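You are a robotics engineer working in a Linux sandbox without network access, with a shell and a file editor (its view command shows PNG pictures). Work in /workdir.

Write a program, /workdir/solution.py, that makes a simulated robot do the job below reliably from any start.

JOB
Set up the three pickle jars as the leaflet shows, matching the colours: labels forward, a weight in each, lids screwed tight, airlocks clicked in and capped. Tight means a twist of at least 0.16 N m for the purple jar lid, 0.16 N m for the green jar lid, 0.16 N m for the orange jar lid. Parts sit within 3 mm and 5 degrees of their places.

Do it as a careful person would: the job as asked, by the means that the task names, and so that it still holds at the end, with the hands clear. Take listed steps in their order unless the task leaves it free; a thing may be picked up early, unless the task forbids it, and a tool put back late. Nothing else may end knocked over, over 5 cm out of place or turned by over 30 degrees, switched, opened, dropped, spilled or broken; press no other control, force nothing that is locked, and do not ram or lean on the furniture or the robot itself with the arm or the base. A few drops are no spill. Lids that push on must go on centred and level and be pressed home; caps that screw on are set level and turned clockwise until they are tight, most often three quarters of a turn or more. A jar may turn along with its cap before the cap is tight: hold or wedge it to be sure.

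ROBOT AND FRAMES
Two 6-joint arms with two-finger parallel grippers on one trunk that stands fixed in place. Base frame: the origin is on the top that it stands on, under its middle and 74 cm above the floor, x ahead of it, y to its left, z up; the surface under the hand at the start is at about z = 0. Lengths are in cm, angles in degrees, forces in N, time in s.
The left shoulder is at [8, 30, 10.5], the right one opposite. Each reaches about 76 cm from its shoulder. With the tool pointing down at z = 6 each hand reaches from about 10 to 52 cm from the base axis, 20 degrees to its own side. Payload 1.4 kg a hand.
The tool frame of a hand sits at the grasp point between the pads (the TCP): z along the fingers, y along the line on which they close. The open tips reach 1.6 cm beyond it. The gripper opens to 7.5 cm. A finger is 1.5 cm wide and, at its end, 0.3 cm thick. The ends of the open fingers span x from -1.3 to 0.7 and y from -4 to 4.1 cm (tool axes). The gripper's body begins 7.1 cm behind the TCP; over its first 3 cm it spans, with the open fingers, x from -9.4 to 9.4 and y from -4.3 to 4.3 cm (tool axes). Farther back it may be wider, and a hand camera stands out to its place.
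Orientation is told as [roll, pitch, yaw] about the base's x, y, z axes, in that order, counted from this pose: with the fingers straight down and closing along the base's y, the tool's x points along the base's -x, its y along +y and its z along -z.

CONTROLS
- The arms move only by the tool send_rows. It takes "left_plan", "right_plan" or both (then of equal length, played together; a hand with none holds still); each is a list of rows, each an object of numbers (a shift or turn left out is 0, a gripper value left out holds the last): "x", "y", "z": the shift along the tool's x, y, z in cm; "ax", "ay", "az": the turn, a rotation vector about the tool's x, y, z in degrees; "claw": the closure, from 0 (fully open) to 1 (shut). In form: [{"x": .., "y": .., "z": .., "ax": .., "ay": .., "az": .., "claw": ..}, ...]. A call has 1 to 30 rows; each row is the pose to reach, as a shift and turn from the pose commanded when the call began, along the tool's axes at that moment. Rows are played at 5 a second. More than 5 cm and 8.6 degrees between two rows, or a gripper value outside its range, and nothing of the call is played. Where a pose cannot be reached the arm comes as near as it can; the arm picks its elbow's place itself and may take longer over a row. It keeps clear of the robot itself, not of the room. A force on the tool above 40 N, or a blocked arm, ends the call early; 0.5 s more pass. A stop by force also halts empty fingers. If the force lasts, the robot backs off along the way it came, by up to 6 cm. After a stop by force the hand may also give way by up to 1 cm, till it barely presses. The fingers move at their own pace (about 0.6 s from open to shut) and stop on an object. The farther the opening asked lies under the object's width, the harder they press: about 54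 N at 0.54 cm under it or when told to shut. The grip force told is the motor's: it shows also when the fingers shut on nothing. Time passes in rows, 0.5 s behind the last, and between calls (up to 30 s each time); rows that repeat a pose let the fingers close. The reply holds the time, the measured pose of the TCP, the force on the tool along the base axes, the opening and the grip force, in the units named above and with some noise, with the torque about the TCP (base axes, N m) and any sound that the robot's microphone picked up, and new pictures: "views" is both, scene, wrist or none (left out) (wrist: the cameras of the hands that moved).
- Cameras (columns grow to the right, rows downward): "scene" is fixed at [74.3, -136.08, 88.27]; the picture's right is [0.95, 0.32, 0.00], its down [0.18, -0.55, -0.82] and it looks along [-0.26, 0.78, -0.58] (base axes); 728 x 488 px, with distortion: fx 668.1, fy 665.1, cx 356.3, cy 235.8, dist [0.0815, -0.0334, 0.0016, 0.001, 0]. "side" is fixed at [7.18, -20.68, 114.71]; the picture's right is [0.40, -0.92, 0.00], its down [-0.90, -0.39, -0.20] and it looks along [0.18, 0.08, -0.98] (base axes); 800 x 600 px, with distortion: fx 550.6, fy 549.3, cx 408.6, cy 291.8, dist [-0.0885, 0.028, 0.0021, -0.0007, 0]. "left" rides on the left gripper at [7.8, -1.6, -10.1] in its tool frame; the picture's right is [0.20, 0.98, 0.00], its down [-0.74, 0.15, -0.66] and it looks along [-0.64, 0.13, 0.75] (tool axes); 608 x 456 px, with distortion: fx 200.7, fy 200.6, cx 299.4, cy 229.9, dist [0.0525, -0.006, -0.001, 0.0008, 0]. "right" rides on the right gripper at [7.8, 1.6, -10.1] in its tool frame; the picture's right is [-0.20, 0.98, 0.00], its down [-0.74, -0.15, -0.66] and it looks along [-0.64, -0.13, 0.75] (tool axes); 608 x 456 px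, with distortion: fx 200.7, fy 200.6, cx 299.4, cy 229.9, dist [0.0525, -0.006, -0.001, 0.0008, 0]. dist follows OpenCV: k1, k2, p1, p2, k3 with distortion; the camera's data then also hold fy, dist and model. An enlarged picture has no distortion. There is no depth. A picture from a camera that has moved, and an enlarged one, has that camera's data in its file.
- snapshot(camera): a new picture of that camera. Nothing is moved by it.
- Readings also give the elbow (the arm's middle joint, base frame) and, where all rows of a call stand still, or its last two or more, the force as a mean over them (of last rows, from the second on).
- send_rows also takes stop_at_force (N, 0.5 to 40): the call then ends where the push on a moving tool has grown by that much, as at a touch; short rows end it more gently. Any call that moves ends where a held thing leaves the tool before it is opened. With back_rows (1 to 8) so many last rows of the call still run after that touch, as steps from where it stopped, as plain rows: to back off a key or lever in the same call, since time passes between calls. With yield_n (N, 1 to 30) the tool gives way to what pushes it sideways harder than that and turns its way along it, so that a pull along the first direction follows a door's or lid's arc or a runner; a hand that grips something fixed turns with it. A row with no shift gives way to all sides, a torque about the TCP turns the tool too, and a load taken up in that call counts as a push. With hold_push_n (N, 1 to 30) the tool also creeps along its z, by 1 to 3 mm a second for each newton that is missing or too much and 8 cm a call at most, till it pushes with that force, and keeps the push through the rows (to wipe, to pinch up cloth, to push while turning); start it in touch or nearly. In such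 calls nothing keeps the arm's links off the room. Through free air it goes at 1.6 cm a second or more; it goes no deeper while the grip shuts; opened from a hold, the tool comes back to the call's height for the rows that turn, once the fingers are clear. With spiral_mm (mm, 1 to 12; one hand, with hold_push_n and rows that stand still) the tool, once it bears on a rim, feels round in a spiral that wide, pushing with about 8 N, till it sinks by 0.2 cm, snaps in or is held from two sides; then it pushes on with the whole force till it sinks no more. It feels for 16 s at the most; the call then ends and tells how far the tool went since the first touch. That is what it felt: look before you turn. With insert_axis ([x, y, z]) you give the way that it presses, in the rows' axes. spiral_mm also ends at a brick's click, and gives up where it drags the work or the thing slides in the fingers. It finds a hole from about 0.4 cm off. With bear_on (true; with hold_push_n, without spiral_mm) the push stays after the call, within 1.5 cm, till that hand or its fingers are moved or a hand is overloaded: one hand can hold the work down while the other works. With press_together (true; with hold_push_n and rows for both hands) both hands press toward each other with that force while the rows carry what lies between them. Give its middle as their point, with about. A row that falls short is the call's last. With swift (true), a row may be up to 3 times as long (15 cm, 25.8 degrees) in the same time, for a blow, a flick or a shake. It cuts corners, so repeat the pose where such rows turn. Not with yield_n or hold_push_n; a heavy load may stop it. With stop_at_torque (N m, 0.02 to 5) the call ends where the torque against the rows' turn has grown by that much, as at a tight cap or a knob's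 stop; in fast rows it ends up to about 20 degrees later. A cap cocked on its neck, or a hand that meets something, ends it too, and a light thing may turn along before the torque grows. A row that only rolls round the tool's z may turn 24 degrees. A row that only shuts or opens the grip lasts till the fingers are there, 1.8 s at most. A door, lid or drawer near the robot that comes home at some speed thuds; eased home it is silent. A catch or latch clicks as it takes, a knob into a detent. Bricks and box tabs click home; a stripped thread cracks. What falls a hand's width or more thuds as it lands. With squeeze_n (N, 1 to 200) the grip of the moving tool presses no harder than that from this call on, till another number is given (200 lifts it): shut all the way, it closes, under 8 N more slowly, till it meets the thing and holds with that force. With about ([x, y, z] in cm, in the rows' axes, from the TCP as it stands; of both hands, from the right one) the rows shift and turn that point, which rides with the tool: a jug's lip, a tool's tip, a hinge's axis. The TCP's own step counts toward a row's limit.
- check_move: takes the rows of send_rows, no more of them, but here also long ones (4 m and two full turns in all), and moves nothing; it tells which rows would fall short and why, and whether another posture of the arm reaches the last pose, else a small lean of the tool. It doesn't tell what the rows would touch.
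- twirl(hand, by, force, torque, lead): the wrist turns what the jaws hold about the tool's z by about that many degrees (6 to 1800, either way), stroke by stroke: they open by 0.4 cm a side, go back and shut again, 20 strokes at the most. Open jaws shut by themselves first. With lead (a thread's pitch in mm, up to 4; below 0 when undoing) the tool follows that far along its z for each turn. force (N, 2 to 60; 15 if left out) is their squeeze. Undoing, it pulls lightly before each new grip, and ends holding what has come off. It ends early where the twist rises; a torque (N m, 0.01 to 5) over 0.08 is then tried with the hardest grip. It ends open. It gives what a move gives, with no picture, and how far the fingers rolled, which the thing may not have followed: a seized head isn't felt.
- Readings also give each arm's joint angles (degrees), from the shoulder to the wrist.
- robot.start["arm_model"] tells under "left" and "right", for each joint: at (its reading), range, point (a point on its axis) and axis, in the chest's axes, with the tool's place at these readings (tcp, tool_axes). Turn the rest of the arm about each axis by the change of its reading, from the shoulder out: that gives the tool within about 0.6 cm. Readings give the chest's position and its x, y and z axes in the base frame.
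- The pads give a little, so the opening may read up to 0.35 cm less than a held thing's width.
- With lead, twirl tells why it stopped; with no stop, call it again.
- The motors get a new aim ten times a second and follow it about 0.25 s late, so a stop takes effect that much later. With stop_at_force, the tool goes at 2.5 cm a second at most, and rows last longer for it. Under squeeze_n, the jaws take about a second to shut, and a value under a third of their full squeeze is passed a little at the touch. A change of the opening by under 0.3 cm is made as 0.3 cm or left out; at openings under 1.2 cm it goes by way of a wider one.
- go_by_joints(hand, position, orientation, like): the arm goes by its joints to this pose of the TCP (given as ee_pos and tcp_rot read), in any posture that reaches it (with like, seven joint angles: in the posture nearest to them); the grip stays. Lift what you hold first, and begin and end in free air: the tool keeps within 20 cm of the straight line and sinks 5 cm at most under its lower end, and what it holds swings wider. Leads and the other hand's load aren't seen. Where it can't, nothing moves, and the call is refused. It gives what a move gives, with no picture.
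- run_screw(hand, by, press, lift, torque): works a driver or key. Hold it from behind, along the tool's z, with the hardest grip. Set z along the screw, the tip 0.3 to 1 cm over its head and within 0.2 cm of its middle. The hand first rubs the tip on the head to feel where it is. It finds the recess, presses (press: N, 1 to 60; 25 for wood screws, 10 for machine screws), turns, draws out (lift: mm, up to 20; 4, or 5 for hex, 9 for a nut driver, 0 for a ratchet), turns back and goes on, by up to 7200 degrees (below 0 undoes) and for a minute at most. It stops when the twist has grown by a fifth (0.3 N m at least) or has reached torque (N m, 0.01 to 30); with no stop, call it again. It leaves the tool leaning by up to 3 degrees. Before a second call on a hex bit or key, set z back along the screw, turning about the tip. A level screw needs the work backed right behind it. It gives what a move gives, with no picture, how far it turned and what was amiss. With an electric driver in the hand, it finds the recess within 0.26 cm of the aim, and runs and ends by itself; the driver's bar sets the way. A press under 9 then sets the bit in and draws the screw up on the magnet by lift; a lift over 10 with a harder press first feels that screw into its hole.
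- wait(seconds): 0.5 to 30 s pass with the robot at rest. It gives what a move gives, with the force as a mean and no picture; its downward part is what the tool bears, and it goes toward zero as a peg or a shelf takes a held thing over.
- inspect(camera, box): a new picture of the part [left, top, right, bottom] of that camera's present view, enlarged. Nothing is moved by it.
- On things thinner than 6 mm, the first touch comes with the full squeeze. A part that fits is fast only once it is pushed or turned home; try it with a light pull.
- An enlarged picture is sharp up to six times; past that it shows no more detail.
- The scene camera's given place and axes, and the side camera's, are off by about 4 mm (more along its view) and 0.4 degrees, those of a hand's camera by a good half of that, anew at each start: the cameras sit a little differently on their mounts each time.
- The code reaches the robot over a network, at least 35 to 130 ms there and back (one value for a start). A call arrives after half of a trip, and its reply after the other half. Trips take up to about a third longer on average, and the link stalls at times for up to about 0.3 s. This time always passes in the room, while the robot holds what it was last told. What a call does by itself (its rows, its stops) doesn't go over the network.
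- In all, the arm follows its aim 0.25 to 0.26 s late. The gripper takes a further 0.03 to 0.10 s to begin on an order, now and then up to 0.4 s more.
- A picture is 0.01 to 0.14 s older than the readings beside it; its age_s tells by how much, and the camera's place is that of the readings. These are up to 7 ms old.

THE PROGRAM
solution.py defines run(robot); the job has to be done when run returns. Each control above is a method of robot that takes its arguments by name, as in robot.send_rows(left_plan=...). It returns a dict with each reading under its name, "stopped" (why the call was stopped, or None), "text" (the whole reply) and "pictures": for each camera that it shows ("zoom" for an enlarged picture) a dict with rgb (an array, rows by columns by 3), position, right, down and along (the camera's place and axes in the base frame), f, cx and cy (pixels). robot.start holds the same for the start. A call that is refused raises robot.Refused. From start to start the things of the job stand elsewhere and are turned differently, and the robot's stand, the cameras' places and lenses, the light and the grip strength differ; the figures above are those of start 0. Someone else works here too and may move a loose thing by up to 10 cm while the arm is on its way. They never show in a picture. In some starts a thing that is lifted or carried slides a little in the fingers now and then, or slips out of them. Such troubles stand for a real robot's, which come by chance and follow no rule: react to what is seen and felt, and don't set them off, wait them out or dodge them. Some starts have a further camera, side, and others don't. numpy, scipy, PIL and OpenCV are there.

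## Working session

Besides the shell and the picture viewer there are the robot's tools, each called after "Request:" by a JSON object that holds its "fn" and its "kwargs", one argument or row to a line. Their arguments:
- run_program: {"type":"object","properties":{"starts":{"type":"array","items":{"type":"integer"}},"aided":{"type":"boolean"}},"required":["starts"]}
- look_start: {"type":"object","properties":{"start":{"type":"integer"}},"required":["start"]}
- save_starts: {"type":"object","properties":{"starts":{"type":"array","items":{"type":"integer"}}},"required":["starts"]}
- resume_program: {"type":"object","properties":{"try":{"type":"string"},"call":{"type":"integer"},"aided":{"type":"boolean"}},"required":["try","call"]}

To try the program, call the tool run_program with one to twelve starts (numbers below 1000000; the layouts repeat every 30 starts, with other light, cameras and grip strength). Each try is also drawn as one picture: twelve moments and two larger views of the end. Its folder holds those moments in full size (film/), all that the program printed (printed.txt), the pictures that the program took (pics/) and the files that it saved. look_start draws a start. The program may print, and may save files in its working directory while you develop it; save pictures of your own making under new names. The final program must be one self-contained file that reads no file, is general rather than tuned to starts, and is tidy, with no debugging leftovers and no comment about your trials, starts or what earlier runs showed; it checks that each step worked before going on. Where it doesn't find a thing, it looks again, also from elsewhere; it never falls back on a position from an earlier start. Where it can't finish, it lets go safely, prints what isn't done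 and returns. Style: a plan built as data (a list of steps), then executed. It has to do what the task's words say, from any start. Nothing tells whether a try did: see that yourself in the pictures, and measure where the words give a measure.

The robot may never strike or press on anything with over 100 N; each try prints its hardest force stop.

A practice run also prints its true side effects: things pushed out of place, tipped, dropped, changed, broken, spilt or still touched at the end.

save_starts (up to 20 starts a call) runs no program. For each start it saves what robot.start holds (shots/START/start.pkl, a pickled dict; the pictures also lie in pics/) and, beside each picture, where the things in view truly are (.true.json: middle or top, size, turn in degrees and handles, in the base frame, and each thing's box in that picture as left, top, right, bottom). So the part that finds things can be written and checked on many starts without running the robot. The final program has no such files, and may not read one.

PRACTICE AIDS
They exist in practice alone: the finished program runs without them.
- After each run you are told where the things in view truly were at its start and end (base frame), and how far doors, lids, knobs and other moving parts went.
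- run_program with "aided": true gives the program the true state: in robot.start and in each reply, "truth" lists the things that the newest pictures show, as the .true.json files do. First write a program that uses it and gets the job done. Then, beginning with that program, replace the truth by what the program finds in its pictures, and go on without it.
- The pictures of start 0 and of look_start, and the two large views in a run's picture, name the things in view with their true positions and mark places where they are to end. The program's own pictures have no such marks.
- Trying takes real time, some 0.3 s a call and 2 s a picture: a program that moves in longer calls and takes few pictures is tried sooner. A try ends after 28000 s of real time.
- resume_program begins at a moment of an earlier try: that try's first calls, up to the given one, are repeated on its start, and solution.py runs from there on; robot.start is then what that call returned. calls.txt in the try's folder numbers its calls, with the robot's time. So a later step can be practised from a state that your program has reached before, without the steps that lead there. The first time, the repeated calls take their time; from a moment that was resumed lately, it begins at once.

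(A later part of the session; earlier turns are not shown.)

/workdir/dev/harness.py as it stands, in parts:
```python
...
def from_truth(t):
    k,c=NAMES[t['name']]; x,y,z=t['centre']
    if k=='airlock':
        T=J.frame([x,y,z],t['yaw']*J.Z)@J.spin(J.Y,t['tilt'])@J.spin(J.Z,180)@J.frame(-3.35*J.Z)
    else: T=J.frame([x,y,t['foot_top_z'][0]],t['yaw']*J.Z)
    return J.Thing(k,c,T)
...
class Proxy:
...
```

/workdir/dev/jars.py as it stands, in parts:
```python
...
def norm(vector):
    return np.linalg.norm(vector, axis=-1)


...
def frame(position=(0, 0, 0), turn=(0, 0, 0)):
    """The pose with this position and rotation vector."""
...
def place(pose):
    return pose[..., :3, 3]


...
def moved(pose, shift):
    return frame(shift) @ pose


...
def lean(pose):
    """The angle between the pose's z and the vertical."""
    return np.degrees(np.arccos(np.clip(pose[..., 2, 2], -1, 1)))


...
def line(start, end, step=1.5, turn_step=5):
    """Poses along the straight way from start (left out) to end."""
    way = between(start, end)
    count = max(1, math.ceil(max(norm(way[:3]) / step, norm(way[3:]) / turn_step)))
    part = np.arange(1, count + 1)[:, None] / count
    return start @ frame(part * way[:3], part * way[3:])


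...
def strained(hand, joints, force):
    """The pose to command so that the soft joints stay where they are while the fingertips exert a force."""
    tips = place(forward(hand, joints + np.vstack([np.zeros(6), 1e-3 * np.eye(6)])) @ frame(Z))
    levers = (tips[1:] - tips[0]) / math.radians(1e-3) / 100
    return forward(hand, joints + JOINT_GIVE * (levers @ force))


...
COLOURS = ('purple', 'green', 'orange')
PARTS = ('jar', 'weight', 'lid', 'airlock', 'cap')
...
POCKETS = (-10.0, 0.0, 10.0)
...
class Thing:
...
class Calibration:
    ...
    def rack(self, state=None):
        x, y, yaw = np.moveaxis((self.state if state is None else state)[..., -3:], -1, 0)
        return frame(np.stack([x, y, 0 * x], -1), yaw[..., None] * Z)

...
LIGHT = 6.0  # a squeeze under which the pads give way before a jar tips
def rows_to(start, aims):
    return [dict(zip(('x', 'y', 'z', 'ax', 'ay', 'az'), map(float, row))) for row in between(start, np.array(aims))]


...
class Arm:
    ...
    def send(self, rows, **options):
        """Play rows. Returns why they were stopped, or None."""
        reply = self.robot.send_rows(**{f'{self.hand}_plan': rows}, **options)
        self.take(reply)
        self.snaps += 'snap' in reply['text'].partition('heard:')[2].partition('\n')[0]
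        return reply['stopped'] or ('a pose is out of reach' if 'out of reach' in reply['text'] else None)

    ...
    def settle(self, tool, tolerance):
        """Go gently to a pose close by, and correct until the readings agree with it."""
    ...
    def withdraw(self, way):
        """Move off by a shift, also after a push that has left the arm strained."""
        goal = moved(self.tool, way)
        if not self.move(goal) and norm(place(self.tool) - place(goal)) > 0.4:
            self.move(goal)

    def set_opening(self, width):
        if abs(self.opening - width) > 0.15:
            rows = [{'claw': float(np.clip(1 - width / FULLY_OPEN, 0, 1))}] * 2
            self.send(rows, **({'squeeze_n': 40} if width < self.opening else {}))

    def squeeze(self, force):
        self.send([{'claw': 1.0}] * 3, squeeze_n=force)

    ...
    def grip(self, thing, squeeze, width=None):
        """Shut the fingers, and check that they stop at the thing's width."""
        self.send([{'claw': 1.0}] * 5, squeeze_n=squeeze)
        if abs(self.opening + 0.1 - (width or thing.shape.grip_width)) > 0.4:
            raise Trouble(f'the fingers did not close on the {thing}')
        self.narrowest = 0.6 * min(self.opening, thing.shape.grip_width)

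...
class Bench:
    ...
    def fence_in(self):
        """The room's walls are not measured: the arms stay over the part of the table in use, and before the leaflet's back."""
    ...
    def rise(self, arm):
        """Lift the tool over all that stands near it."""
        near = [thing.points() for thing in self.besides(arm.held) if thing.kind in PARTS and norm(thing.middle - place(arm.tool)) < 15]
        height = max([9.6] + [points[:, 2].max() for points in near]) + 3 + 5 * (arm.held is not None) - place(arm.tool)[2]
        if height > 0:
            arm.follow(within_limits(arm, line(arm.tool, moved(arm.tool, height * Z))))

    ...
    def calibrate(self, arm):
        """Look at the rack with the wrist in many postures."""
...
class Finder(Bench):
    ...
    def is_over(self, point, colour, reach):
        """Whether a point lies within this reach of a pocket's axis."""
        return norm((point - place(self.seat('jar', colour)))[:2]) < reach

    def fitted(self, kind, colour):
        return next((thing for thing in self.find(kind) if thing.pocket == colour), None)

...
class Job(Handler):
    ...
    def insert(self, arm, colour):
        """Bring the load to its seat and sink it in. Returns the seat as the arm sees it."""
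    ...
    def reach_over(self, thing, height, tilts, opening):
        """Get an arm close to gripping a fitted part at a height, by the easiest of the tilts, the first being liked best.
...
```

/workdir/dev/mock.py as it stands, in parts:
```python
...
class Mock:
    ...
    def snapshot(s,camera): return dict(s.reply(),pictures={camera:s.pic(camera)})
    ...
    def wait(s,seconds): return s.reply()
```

Request:
{"fn": "resume_program", "kwargs": {
  "try": "047_start200",
  "call": 1078,
  "aided": true
}}

```text
start 200: the program ran to its end; ended at 1777 s after 1 calls; force stops 0; side effects: none; picture: runs/049_start200/film.png
truly, at the start (base frame, cm): jar of cabbage middle [18.5, -2.8, 4.7], turned 98.0 degrees; pickle weight middle [30.5, -30.7, 1.2], turned -124.0 degrees; airlock cap middle [81.3, -30.2, 0.8], turned -76.0 degrees; jar of beans middle [29.8, 26.2, 4.7], turned 149.0 degrees; pickle weight middle [30.2, -18.1, 1.2], turned -178.0 degrees; airlock cap middle [57.6, -39.9, 0.8], turned 152.0 degrees; jar of carrots middle [42.2, -31.9, 4.7], turned -61.0 degrees; pickle weight middle [33.7, -45.7, 1.2], turned 60.0 degrees; airlock cap middle [64.9, -20.9, 0.8], turned -179.0 degrees; purple jar lid middle [24.7, 15.0, 1.2], turned -179.0 degrees; purple airlock middle [55.3, -28.9, 1.5], turned -17.0 degrees; green jar lid middle [20.7, -20.3, 1.2], turned 75.0 degrees; green airlock middle [56.9, -58.8, 1.5], turned 21.0 degrees; orange jar lid middle [38.9, 3.3, 1.2], turned 48.0 degrees; orange airlock middle [47.9, -47.4, 1.5], turned -134.0 degrees; airlock stand middle [65.8, -33.9, 0.9], turned -45.0 degrees
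truly, at the end (base frame, cm): jar of cabbage middle [33.3, -9.2, 5.5], turned -46.0 degrees; pickle weight middle [40.3, -16.2, 8.4], turned -100.0 degrees; airlock cap middle [36.5, 12.0, 0.8], turned -21.0 degrees; jar of beans middle [40.3, -16.2, 5.5], turned -46.0 degrees; pickle weight middle [33.3, -9.1, 8.4], turned 156.0 degrees; airlock cap middle [57.6, -39.9, 0.8], turned 152.0 degrees; jar of carrots middle [47.3, -23.3, 5.5], turned -45.0 degrees; pickle weight middle [47.2, -23.4, 8.4], turned 96.0 degrees; airlock cap middle [64.9, -20.9, 0.8], turned -179.0 degrees; purple jar lid middle [33.3, -9.2, 10.0], turned 145.0 degrees; purple airlock middle [20.4, -35.3, 1.5], turned -59.0 degrees; green jar lid middle [40.3, -16.2, 10.0], turned 89.0 degrees; green airlock middle [40.3, -16.2, 13.8], turned 123.0 degrees; orange jar lid middle [47.3, -23.3, 10.0], turned -11.0 degrees; orange airlock middle [47.3, -23.3, 13.7], turned -170.0 degrees; leaflet middle [68.0, 1.5, 13.3], turned -54.0 degrees
[{'name': 'pickle weight', 'centre': [40.3, -16.2, 8.4], 'size': [3.8, 3.8, 2.4], 'yaw': -100.0, 'tilt': 0, 'foot_top_z': [7.2, 9.7]}, {'name': 'jar of beans', 'centre': [40.3, -16.2, 5.5], 'size': [5.6, 5.6, 9.4], 'yaw': -46.0, 'tilt': 0, 'foot_top_z': [0.8, 10.2]}, {'name': 'pickle weight', 'centre': [33.3, -9.1, 8.4], 'size': [3.8, 3.8, 2.4], 'yaw': 156.0, 'tilt': 0, 'foot_top_z': [7.2, 9.7]}, {'name': 'pickle weight', 'centre': [47.2, -23.4, 8.4], 'size': [3.8, 3.8, 2.4], 'yaw': 96.0, 'tilt': 0, 'foot_top_z': [7.2, 9.7]}, {'name': 'green jar lid', 'centre': [40.3, -16.2, 10.0], 'size': [5.8, 5.8, 2.4], 'yaw': 89.0, 'tilt': 0, 'foot_top_z': [8.8, 11.2]}, {'name': 'green airlock', 'centre': [40.3, -16.2, 13.8], 'size': [3.0, 3.0, 6.7], 'yaw': 123.0, 'tilt':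 0, 'foot_top_z': [10.5, 17.2]}]
{'left_ee_pos': [26.87, 38.14, 22.46], 'left_tcp_rot': [-0.2, -28.2, 21.4], 'left_contact_force': [-0.4, -0.4, 1.1], 'left_ft_torque': [0.0, -0.01, -0.01], 'left_grip_width': 4.55, 'left_finger_force': 0.0, 'left_joint angles': [-21.4, -22.1, 0.0, 100.6, 73.2, 89.8, 0.0], 'left_elbow': [-1.4, 27.09, 34.99]}
```

```bash
cd /workdir/dev; cat harness.py | head -120; cat probe.py | head -70
```

```text
import sys, os, time, pickle, numpy as np, cv2
sys.path.insert(0,'/workdir/dev')
import jars as J, dbg
from PIL import Image
np.set_printoptions(precision=2,suppress=True,linewidth=220)
cv2.setNumThreads(1)
NAMES={'jar of cabbage':('jar','purple'),'jar of beans':('jar','green'),'jar of carrots':('jar','orange'),'pickle weight':('weight',None),'airlock cap':('cap',None),'leaflet':('leaflet',None),'airlock stand':('stand',None)}
for c in J.COLOURS: NAMES[c+' jar lid']=('lid',c); NAMES[c+' airlock']=('airlock',c)
def from_truth(t):
    k,c=NAMES[t['name']]; x,y,z=t['centre']
    if k=='airlock':
        T=J.frame([x,y,z],t['yaw']*J.Z)@J.spin(J.Y,t['tilt'])@J.spin(J.Z,180)@J.frame(-3.35*J.Z)
    else: T=J.frame([x,y,t['foot_top_z'][0]],t['yaw']*J.Z)
    return J.Thing(k,c,T)
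CAP=2400
class Capped(Exception): pass
class Proxy:
    def __init__(s,robot,n=0):
        s.robot=robot; s.start=robot.start; s.Refused=robot.Refused; s.n=n; s.truth=robot.start.get('truth') or []; s.log=open('log.txt','a'); s.last=None; s.last_t=0; s.B=None; s.all=list(s.truth)
    def say(s,*a):
        print(f'[{s.n}]',*a,file=s.log,flush=True)
    def __getattr__(s,name):
        f=getattr(s.robot,name)
        def call(**kw):
            if s.n>=CAP: raise Capped
            r=f(**kw); s.n+=1; s.last=r; s.last_t=r.get('t',s.last_t)
            if r.get('pictures') and r.get('truth'): s.watch(r['truth'])
            if r.get('pictures') and r.get('truth'): s.truth=r['truth']; s.all=s.truth+[t for t in s.all if not any(u['name']==t['name'] and (np.linalg.norm(np.subtract(u['centre'],t['centre']))<1 or t['name'] not in('pickle weight','airlock cap')) for u in s.truth)]
            extra=[l for l in r['text'].split('\n') if l and not l.startswith(('t:','left_','right_','chest','right joints allow','left joints allow','truth'))]
            if name not in('snapshot','inspect'):
                h='left' if 'left_plan' in kw or kw.get('hand')=='left' else 'right'
                o={k:(v if not k.endswith('plan') else len(v)) for k,v in kw.items()}
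                s.say(name,o,'t',r.get('t'),'pos',r.get(h+'_ee_pos'),'F',r.get(h+'_mean force') or r.get(h+'_contact_force'),'T',r.get(h+'_ft_torque'),'w',r.get(h+'_grip_width'),r.get(h+'_finger_force'),*(['STOP',r['stopped']] if r['stopped'] else []),*extra)
            return r
        return call
    def watch(s,truth):
        for t in truth:
            c=[u for u in s.all if u['name']==t['name']]
            if not c or 'centre' not in t: continue
            u=min(c,key=lambda u:np.linalg.norm(np.subtract(u['centre'],t['centre'])))
            d=np.linalg.norm(np.subtract(u['centre'],t['centre']))
            held=[a.held for a in getattr(s.B,'arms',{}).values() if a.held]
            if (d>0.05 or abs(u.get('tilt',0)-t.get('tilt',0))>1 or abs(J.wrapped(u['yaw']-t['yaw']))>2) and not any(NAMES.get(t['name'])==(h.kind,h.colour) and np.linalg.norm(h.middle[:2]-t['centre'][:2])<3 for h in held):
                s.say('   ~',t['name'],u['centre'],'->',t['centre'],'yaw',u['yaw'],t['yaw'],'tilt',t.get('tilt'))
    def true(s,thing):
        c=[t for t in s.truth if NAMES.get(t['name'])==(thing.kind,thing.colour)]
        if not c: return None
        return min(c,key=lambda t:np.linalg.norm(np.array(t['centre'])-thing.middle))
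def hook(P,save_views=True):
    of=J.fit
    os.makedirs('fits',exist_ok=True); cnt=[0]
    def fit(view,thing,start,freedom,reaches=(20,10,5,3)):
        f=of(view,thing,start,freedom,reaches)
        t=P.true(thing); cnt[0]+=1
        mid=J.place(f.pose)+f.pose[:3,2]*{'jar':4.7,'weight':1.225}.get(thing.kind,thing.shape.middle)
        P.say('  fit',thing,'q %.2f'%f.quality,'vis %.2f'%f.in_sight,'moved',J.between(start,f.pose),'at',mid,'lean %.1f'%J.lean(f.pose),*(['err',mid-t['centre'],'tilt',t['tilt'],'yaw',t['yaw'],'%.1f'%J.bearing(f.pose[:3,2 if thing.kind=='airlock' else 0])] if t else []))
        if save_views:
            im=dbg.draw(view,thing,start,k=1,col=(255,0,0)); im=dbg.draw(view,thing,f.pose,im,k=1)
            Image.fromarray(im).save(f'fits/{P.n:04d}_{cnt[0]:03d}_{thing.kind}.jpg',quality=90)
            v=J.View.__new__(J.View); v.__dict__.update(view.__dict__); v.image=np.clip(view.image,0,255).round().astype(np.uint8)
            pickle.dump((v,thing,start,freedom,reaches,t),open(f'fits/{P.n:04d}_{cnt[0]:03d}_{thing.kind}.pkl','wb'))
        return f
    J.fit=fit
def link(B,P):
    B.robot=P
    if P: P.B=B
    for a in [*B.arms.values(),*getattr(B,'cameras',[])]: a.robot=P
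def checkpoint(P,B,name,extra=None):
    link(B,None); pickle.dump((P.n,B,extra),open(f'cp_{name}.pkl','wb')); link(B,P)
    P.say('CHECKPOINT',name)
def restore(robot,path):
    n,B,extra=pickle.load(open(path,'rb')); P=Proxy(robot,n); link(B,P)
    return P,B,extra
def trace(P,cls,names):
    for name in names:
        def wrap(f,name):
            def g(s,*a,**k):
                def short(x):
                    if isinstance(x,J.Thing): return f'{x}@{x.middle}'
                    if isinstance(x,J.Arm): return x.hand
                    if isinstance(x,J.FixedCamera): return x.name
                    if isinstance(x,np.ndarray) and x.shape==(4,4): return str(J.place(x))
                    if isinstance(x,J.Move): return f'Move({x.arm.hand} cost {x.cost:.1f} {"final" if x.final else "via"} to {J.place(x.end)} tilts {180-J.lean(x.tools)})'
                    if isinstance(x,J.Drag): return f'Drag({x.arm.hand} cost {x.cost:.1f} gain {x.gain} tilt {180-J.lean(x.hook):.0f})'
                    if isinstance(x,np.ndarray): return f'arr{x.shape}' if x.size>3 else str(x)
                    if isinstance(x,list): return str([short(y) for y in x])
                    return str(x)
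                P.say('==',name,*map(short,a))
                try: return f(s,*a,**k)
                except J.Trouble as e: P.say('!!',name,e); raise
            g.__name__=name
            return g
        setattr(cls,name,wrap(getattr(cls,name),name))
from full import *
def spy(P,B,colour):
    """after every send: true jar / lid / weight state."""
    osend=Arm.send; seat=B.seat('jar',colour); P.spying=False
    def send(arm,rows,**o):
        r=osend(arm,rows,**o)
        if not P.spying: return r
        seen={}
        for cam in (arm.hand,'scene'):
            if len(seen)>=3: break
            for t in P.robot.snapshot(camera=cam)['truth']:
                if norm(np.array(t['centre'][:2])-place(seat)[:2])<2:
                    k=t['name'].split()[-1 if 'jar of' not in t['name'] else 0]
                    seen.setdefault(k,[t['centre'],t['tilt'],t['yaw']])
        P.say('SPY',len(rows),list(o)[:1],*(f'{k} {v}' for k,v in sorted(seen.items())))
        return r
    Arm.send=send
def state(P,B,arm,colour):
    seat=B.seat('jar',colour); seen={}
    for cam in (arm.hand,'scene','side'):
        if len(seen)>=3 or cam not in P.start['pictures'] and cam=='side' and len(B.cameras)<2: break
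        for t in P.robot.snapshot(camera=cam)['truth']:
            if norm(np.array(t['centre'][:2])-place(seat)[:2])<2:
                k=t['name'].split()[-1 if 'jar of' not in t['name'] else 0]
                seen.setdefault(k,t)
    return seen
def fmt(s):
    g=lambda k:s.get(k,{'centre':[0,0,0],'tilt':-1,'yaw':0})
    return 'lid %.1f %.1f %.1f t%d y%d jar %.1f %.1f w %.1f %.1f'%(*g('lid')['centre'],g('jar')['tilt'],g('lid')['yaw'],*g('jar')['centre'][:2],*g('weight')['centre'][:2])
def strokes(P,B,colour,variants,n=4):
    B.put_in('lid',colour); lid=B.fitted('lid',colour)
    azimuths,tilts=grid(AZIMUTHS,(20,30,40)).T; grip=lid.shape.grip_z*Z
    arm,_,seen=B.reach_over(lid,frame(place(lid.pose)+grip)@facing(azimuths,tilts)@frame(-Z),tilts/20,FULLY_OPEN)
    point=place(seen)+grip; tools=B.stroke(arm,lid,point); B.travel(arm,within_limits(arm,tools[0]@BACKED_OFF)); tot=0
    def one(sign,squeeze=30,push=0,soft=0,tag=''):
        nonlocal tot
        ts=tools[::sign]; sunk=tot/900
        if norm(between(arm.tool,ts[0])[3:])>20: arm.follow(moved(ts[::-1],-sunk*Z))
        arm.settle(moved(ts[0],-sunk*Z),0.15); arm.grip(lid,squeeze); start=arm.tool
        angles=5*sign*np.arange(1,len(ts))
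        turns=moved(turned(start,np.outer(-angles,Z),point),np.outer(-angles/900*(not push),Z))
        arm.follow(turns,stop_at_torque=0.3,**(arm.pushing(push) if push else {}))
        tot+=sign*norm(between(start,arm.tool)[3:]); a=fmt(state(P,B,arm,colour)); m=''
        if soft:
            arm.send([{'claw':1.0}]*3,squeeze_n=soft); m=fmt(state(P,B,arm,colour))[:21]
        arm.set_opening(7.2)
        P.say('EXP',tag,sign,a,'|',m,'|',fmt(state(P,B,arm,colour)))
    P.say('EXP start',fmt(state(P,B,arm,colour)))
    one(1,6,3,0,'first')
    for v in variants:
        for sign in (1,-1):
            for _ in range(n): one(sign,*v,tag=str(v))
```

```bash
cd /workdir; cat > dev/click.py <<'E'
"""Experiments on the airlock press, from 047_start200@1078."""
from harness import *
from jars import *
import jars
def setup(robot):
    start=robot.wait(seconds=0.5); truth=[]; pics={}
    for name in ('side','scene','left','right'):
        r=robot.snapshot(camera=name); pics[name]=r['pictures'][name]
        truth+=[t for t in r['truth'] if not any(u['name']==t['name'] and norm(np.subtract(u['centre'],t['centre']))<1 for u in truth)]
    start['pictures']=pics; start['truth']=truth
    P=Proxy(robot); P.start=start
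    B=Job(P); P.B=B
    B.calibration.state[-3:]=40.3,-16.27,-45; B.pockets=dict(zip(COLOURS,POCKETS))
    B.things=[from_truth(t) for t in truth if t['name'] not in('leaflet','airlock stand')]+[Thing('rack',None,B.calibration.rack()),Thing('stand',None,frame([63.9,-33.5,0],[0,0,-49])),Thing('leaflet',None,frame([68,1.5,0],[0,0,-54]))]
    for t in B.things:
        for c in COLOURS:
            if t.kind in PARTS and B.is_over(t.middle,c,1): t.pocket=c; t.pose=B.seat(t.kind,c)
    B.fence_in(); arm=B.arms['right']; B.rise(arm); B.calibrate(arm)
    return P,B
def state(P,B,colour):
    seat=B.seat('jar',colour); seen={}
    for t in P.robot.snapshot(camera='scene')['truth']:
        if norm(np.array(t['centre'][:2])-place(seat)[:2])<2: seen[t['name'].split()[-1 if 'jar of' not in t['name'] else 0]]=t
    return ' '.join('%s %.1f %.1f'%(k[0],*seen[k]['centre'][:2])+(' %.1f'%seen[k]['centre'][2] if k=='airlock' else ' t%d'%seen[k]['tilt'] if k=='jar' else '') for k in('airlock','jar','weight') if k in seen)
E
cat > solution.py <<'E'
import sys; sys.path.insert(0,'/workdir/dev')
from click import *
def run(robot):
    P,B=setup(robot); colour='green'; airlock=B.fitted('airlock',colour); opening=4.5
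    for off in (0.0,0.25,-0.25):
        arm,tool,seen=B.reach_over(airlock,5.6,(15,10,20,30,40),opening)
        def say(tag): print('%-8s'%tag,state(P,B,colour),'| tcp',place(arm.tool),'F',arm.force,'w',arm.opening)
        print('off',off,'seen',place(seen@frame(5.6*Z)),'lean %.1f'%lean(seen),'y',tool[:3,1])
        arm.settle(moved(tool,place(seen@frame(5.6*Z))-place(airlock.pose)-5.6*Z+off*tool[:3,1]),0.1); say('settled')
        arm.grip(airlock,LIGHT); say('light')
        arm.squeeze(200); say('hard')
        start,joints,snaps=arm.reading,arm.joints,arm.snaps; aim=start
        for force in np.arange(4,1.8*32,2.5):
            aim,before=strained(arm.hand,joints,-force*Z),aim
            arm.send(rows_to(before,[aim]*3))
            if force in(9,16.5): say('F%.0f'%force)
            if arm.snaps>snaps or arm.force[2]>(32 if off==0 else 20): break
        say('snap%d %.0f'%(arm.snaps-snaps,force))
        arm.send(rows_to(aim,line(aim,start,0.3,1.0)[-30:])); say('eased')
        arm.squeeze(1); say('slack')
        arm.set_opening(opening); say('open')
        arm.withdraw(3*Z)
E
```

```text
(no output)
```

Request:
{"fn": "resume_program", "kwargs": {
  "try": "047_start200",
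  "call": 1078,
  "aided": true
}}

```text
start 200: the program crashed; ended at 1809 s after 24 calls; force stops 0; side effects: none; picture: runs/050_start200/film.png
truly, at the start (base frame, cm): jar of cabbage middle [18.5, -2.8, 4.7], turned 98.0 degrees; pickle weight middle [30.5, -30.7, 1.2], turned -124.0 degrees; airlock cap middle [81.3, -30.2, 0.8], turned -76.0 degrees; jar of beans middle [29.8, 26.2, 4.7], turned 149.0 degrees; pickle weight middle [30.2, -18.1, 1.2], turned -178.0 degrees; airlock cap middle [57.6, -39.9, 0.8], turned 152.0 degrees; jar of carrots middle [42.2, -31.9, 4.7], turned -61.0 degrees; pickle weight middle [33.7, -45.7, 1.2], turned 60.0 degrees; airlock cap middle [64.9, -20.9, 0.8], turned -179.0 degrees; purple jar lid middle [24.7, 15.0, 1.2], turned -179.0 degrees; purple airlock middle [55.3, -28.9, 1.5], turned -17.0 degrees; green jar lid middle [20.7, -20.3, 1.2], turned 75.0 degrees; green airlock middle [56.9, -58.8, 1.5], turned 21.0 degrees; orange jar lid middle [38.9, 3.3, 1.2], turned 48.0 degrees; orange airlock middle [47.9, -47.4, 1.5], turned -134.0 degrees; airlock stand middle [65.8, -33.9, 0.9], turned -45.0 degrees
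truly, at the end (base frame, cm): jar of cabbage middle [33.3, -9.2, 5.5], turned -46.0 degrees; pickle weight middle [40.3, -16.2, 8.4], turned -100.0 degrees; airlock cap middle [36.5, 12.0, 0.8], turned -21.0 degrees; jar of beans middle [40.3, -16.2, 5.5], turned -46.0 degrees; pickle weight middle [33.3, -9.1, 8.4], turned 156.0 degrees; airlock cap middle [57.6, -39.9, 0.8], turned 152.0 degrees; jar of carrots middle [47.3, -23.3, 5.5], turned -45.0 degrees; pickle weight middle [47.2, -23.4, 8.4], turned 96.0 degrees; airlock cap middle [64.9, -20.9, 0.8], turned -179.0 degrees; purple jar lid middle [33.3, -9.2, 10.0], turned 145.0 degrees; purple airlock middle [20.4, -35.3, 1.5], turned -59.0 degrees; green jar lid middle [40.3, -16.2, 10.0], turned 89.0 degrees; green airlock middle [40.3, -16.2, 13.8], turned 123.0 degrees; orange jar lid middle [47.3, -23.3, 10.0], turned -11.0 degrees; orange airlock middle [47.3, -23.3, 13.7], turned -170.0 degrees; airlock stand middle [63.9, -33.5, 0.9], turned -49.0 degrees
Traceback (most recent call last):
  File "solution.py", line 4, in run
    P,B=setup(robot); colour='green'; airlock=B.fitted('airlock',colour); opening=4.5
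        ~~~~~^^^^^^^
  File "/workdir/dev/click.py", line 18, in setup
    B.fence_in(); arm=B.arms['right']; B.rise(arm); B.calibrate(arm)
                                                    ~~~~~~~~~~~^^^^^
  File "/workdir/dev/jars.py", line 1594, in calibrate
    raise Trouble(f'the {arm.hand} hand camera does not make out the rack')
jars.Trouble: the right hand camera does not make out the rack
```

```bash
cd /workdir && cp solution.py dev/probe_click.py && cp dev/final_047.py solution.py && ls && wc -l src/* && cat dev/probe_click.py && cat dev/click.py
```

```text
dev
pics
runs
shots
solution.py
src
src_028
src_029
src_031
src_035
src_036
src_038
src_039
src_040
src_041
src_043
src_044
src_047
start0
   175 src/a_geometry.py
   110 src/b_robot.py
   122 src/c_things.py
   301 src/d_vision.py
   165 src/e_finding.py
   208 src/f_arm.py
   344 src/g_planning.py
   217 src/h_bench.py
   311 src/i_finder.py
   225 src/j_handling.py
   422 src/k_job.py
  2600 total
import sys; sys.path.insert(0,'/workdir/dev')
from click import *
def run(robot):
    P,B=setup(robot); colour='green'; airlock=B.fitted('airlock',colour); opening=4.5
    for off in (0.0,0.25,-0.25):
        arm,tool,seen=B.reach_over(airlock,5.6,(15,10,20,30,40),opening)
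        def say(tag): print('%-8s'%tag,state(P,B,colour),'| tcp',place(arm.tool),'F',arm.force,'w',arm.opening)
        print('off',off,'seen',place(seen@frame(5.6*Z)),'lean %.1f'%lean(seen),'y',tool[:3,1])
        arm.settle(moved(tool,place(seen@frame(5.6*Z))-place(airlock.pose)-5.6*Z+off*tool[:3,1]),0.1); say('settled')
        arm.grip(airlock,LIGHT); say('light')
        arm.squeeze(200); say('hard')
        start,joints,snaps=arm.reading,arm.joints,arm.snaps; aim=start
        for force in np.arange(4,1.8*32,2.5):
            aim,before=strained(arm.hand,joints,-force*Z),aim
            arm.send(rows_to(before,[aim]*3))
            if force in(9,16.5): say('F%.0f'%force)
            if arm.snaps>snaps or arm.force[2]>(32 if off==0 else 20): break
        say('snap%d %.0f'%(arm.snaps-snaps,force))
        arm.send(rows_to(aim,line(aim,start,0.3,1.0)[-30:])); say('eased')
        arm.squeeze(1); say('slack')
        arm.set_opening(opening); say('open')
        arm.withdraw(3*Z)
"""Experiments on the airlock press, from 047_start200@1078."""
from harness import *
from jars import *
import jars
def setup(robot):
    start=robot.wait(seconds=0.5); truth=[]; pics={}
    for name in ('side','scene','left','right'):
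        r=robot.snapshot(camera=name); pics[name]=r['pictures'][name]
        truth+=[t for t in r['truth'] if not any(u['name']==t['name'] and norm(np.subtract(u['centre'],t['centre']))<1 for u in truth)]
    start['pictures']=pics; start['truth']=truth
    P=Proxy(robot); P.start=start
    B=Job(P); P.B=B
    B.calibration.state[-3:]=40.3,-16.27,-45; B.pockets=dict(zip(COLOURS,POCKETS))
    B.things=[from_truth(t) for t in truth if t['name'] not in('leaflet','airlock stand')]+[Thing('rack',None,B.calibration.rack()),Thing('stand',None,frame([63.9,-33.5,0],[0,0,-49])),Thing('leaflet',None,frame([68,1.5,0],[0,0,-54]))]
    for t in B.things:
        for c in COLOURS:
            if t.kind in PARTS and B.is_over(t.middle,c,1): t.pocket=c; t.pose=B.seat(t.kind,c)
    B.fence_in(); arm=B.arms['right']; B.rise(arm); B.calibrate(arm)
    return P,B
def state(P,B,colour):
    seat=B.seat('jar',colour); seen={}
    for t in P.robot.snapshot(camera='scene')['truth']:
        if norm(np.array(t['centre'][:2])-place(seat)[:2])<2: seen[t['name'].split()[-1 if 'jar of' not in t['name'] else 0]]=t
    return ' '.join('%s %.1f %.1f'%(k[0],*seen[k]['centre'][:2])+(' %.1f'%seen[k]['centre'][2] if k=='airlock' else ' t%d'%seen[k]['tilt'] if k=='jar' else '') for k in('airlock','jar','weight') if k in seen)
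```

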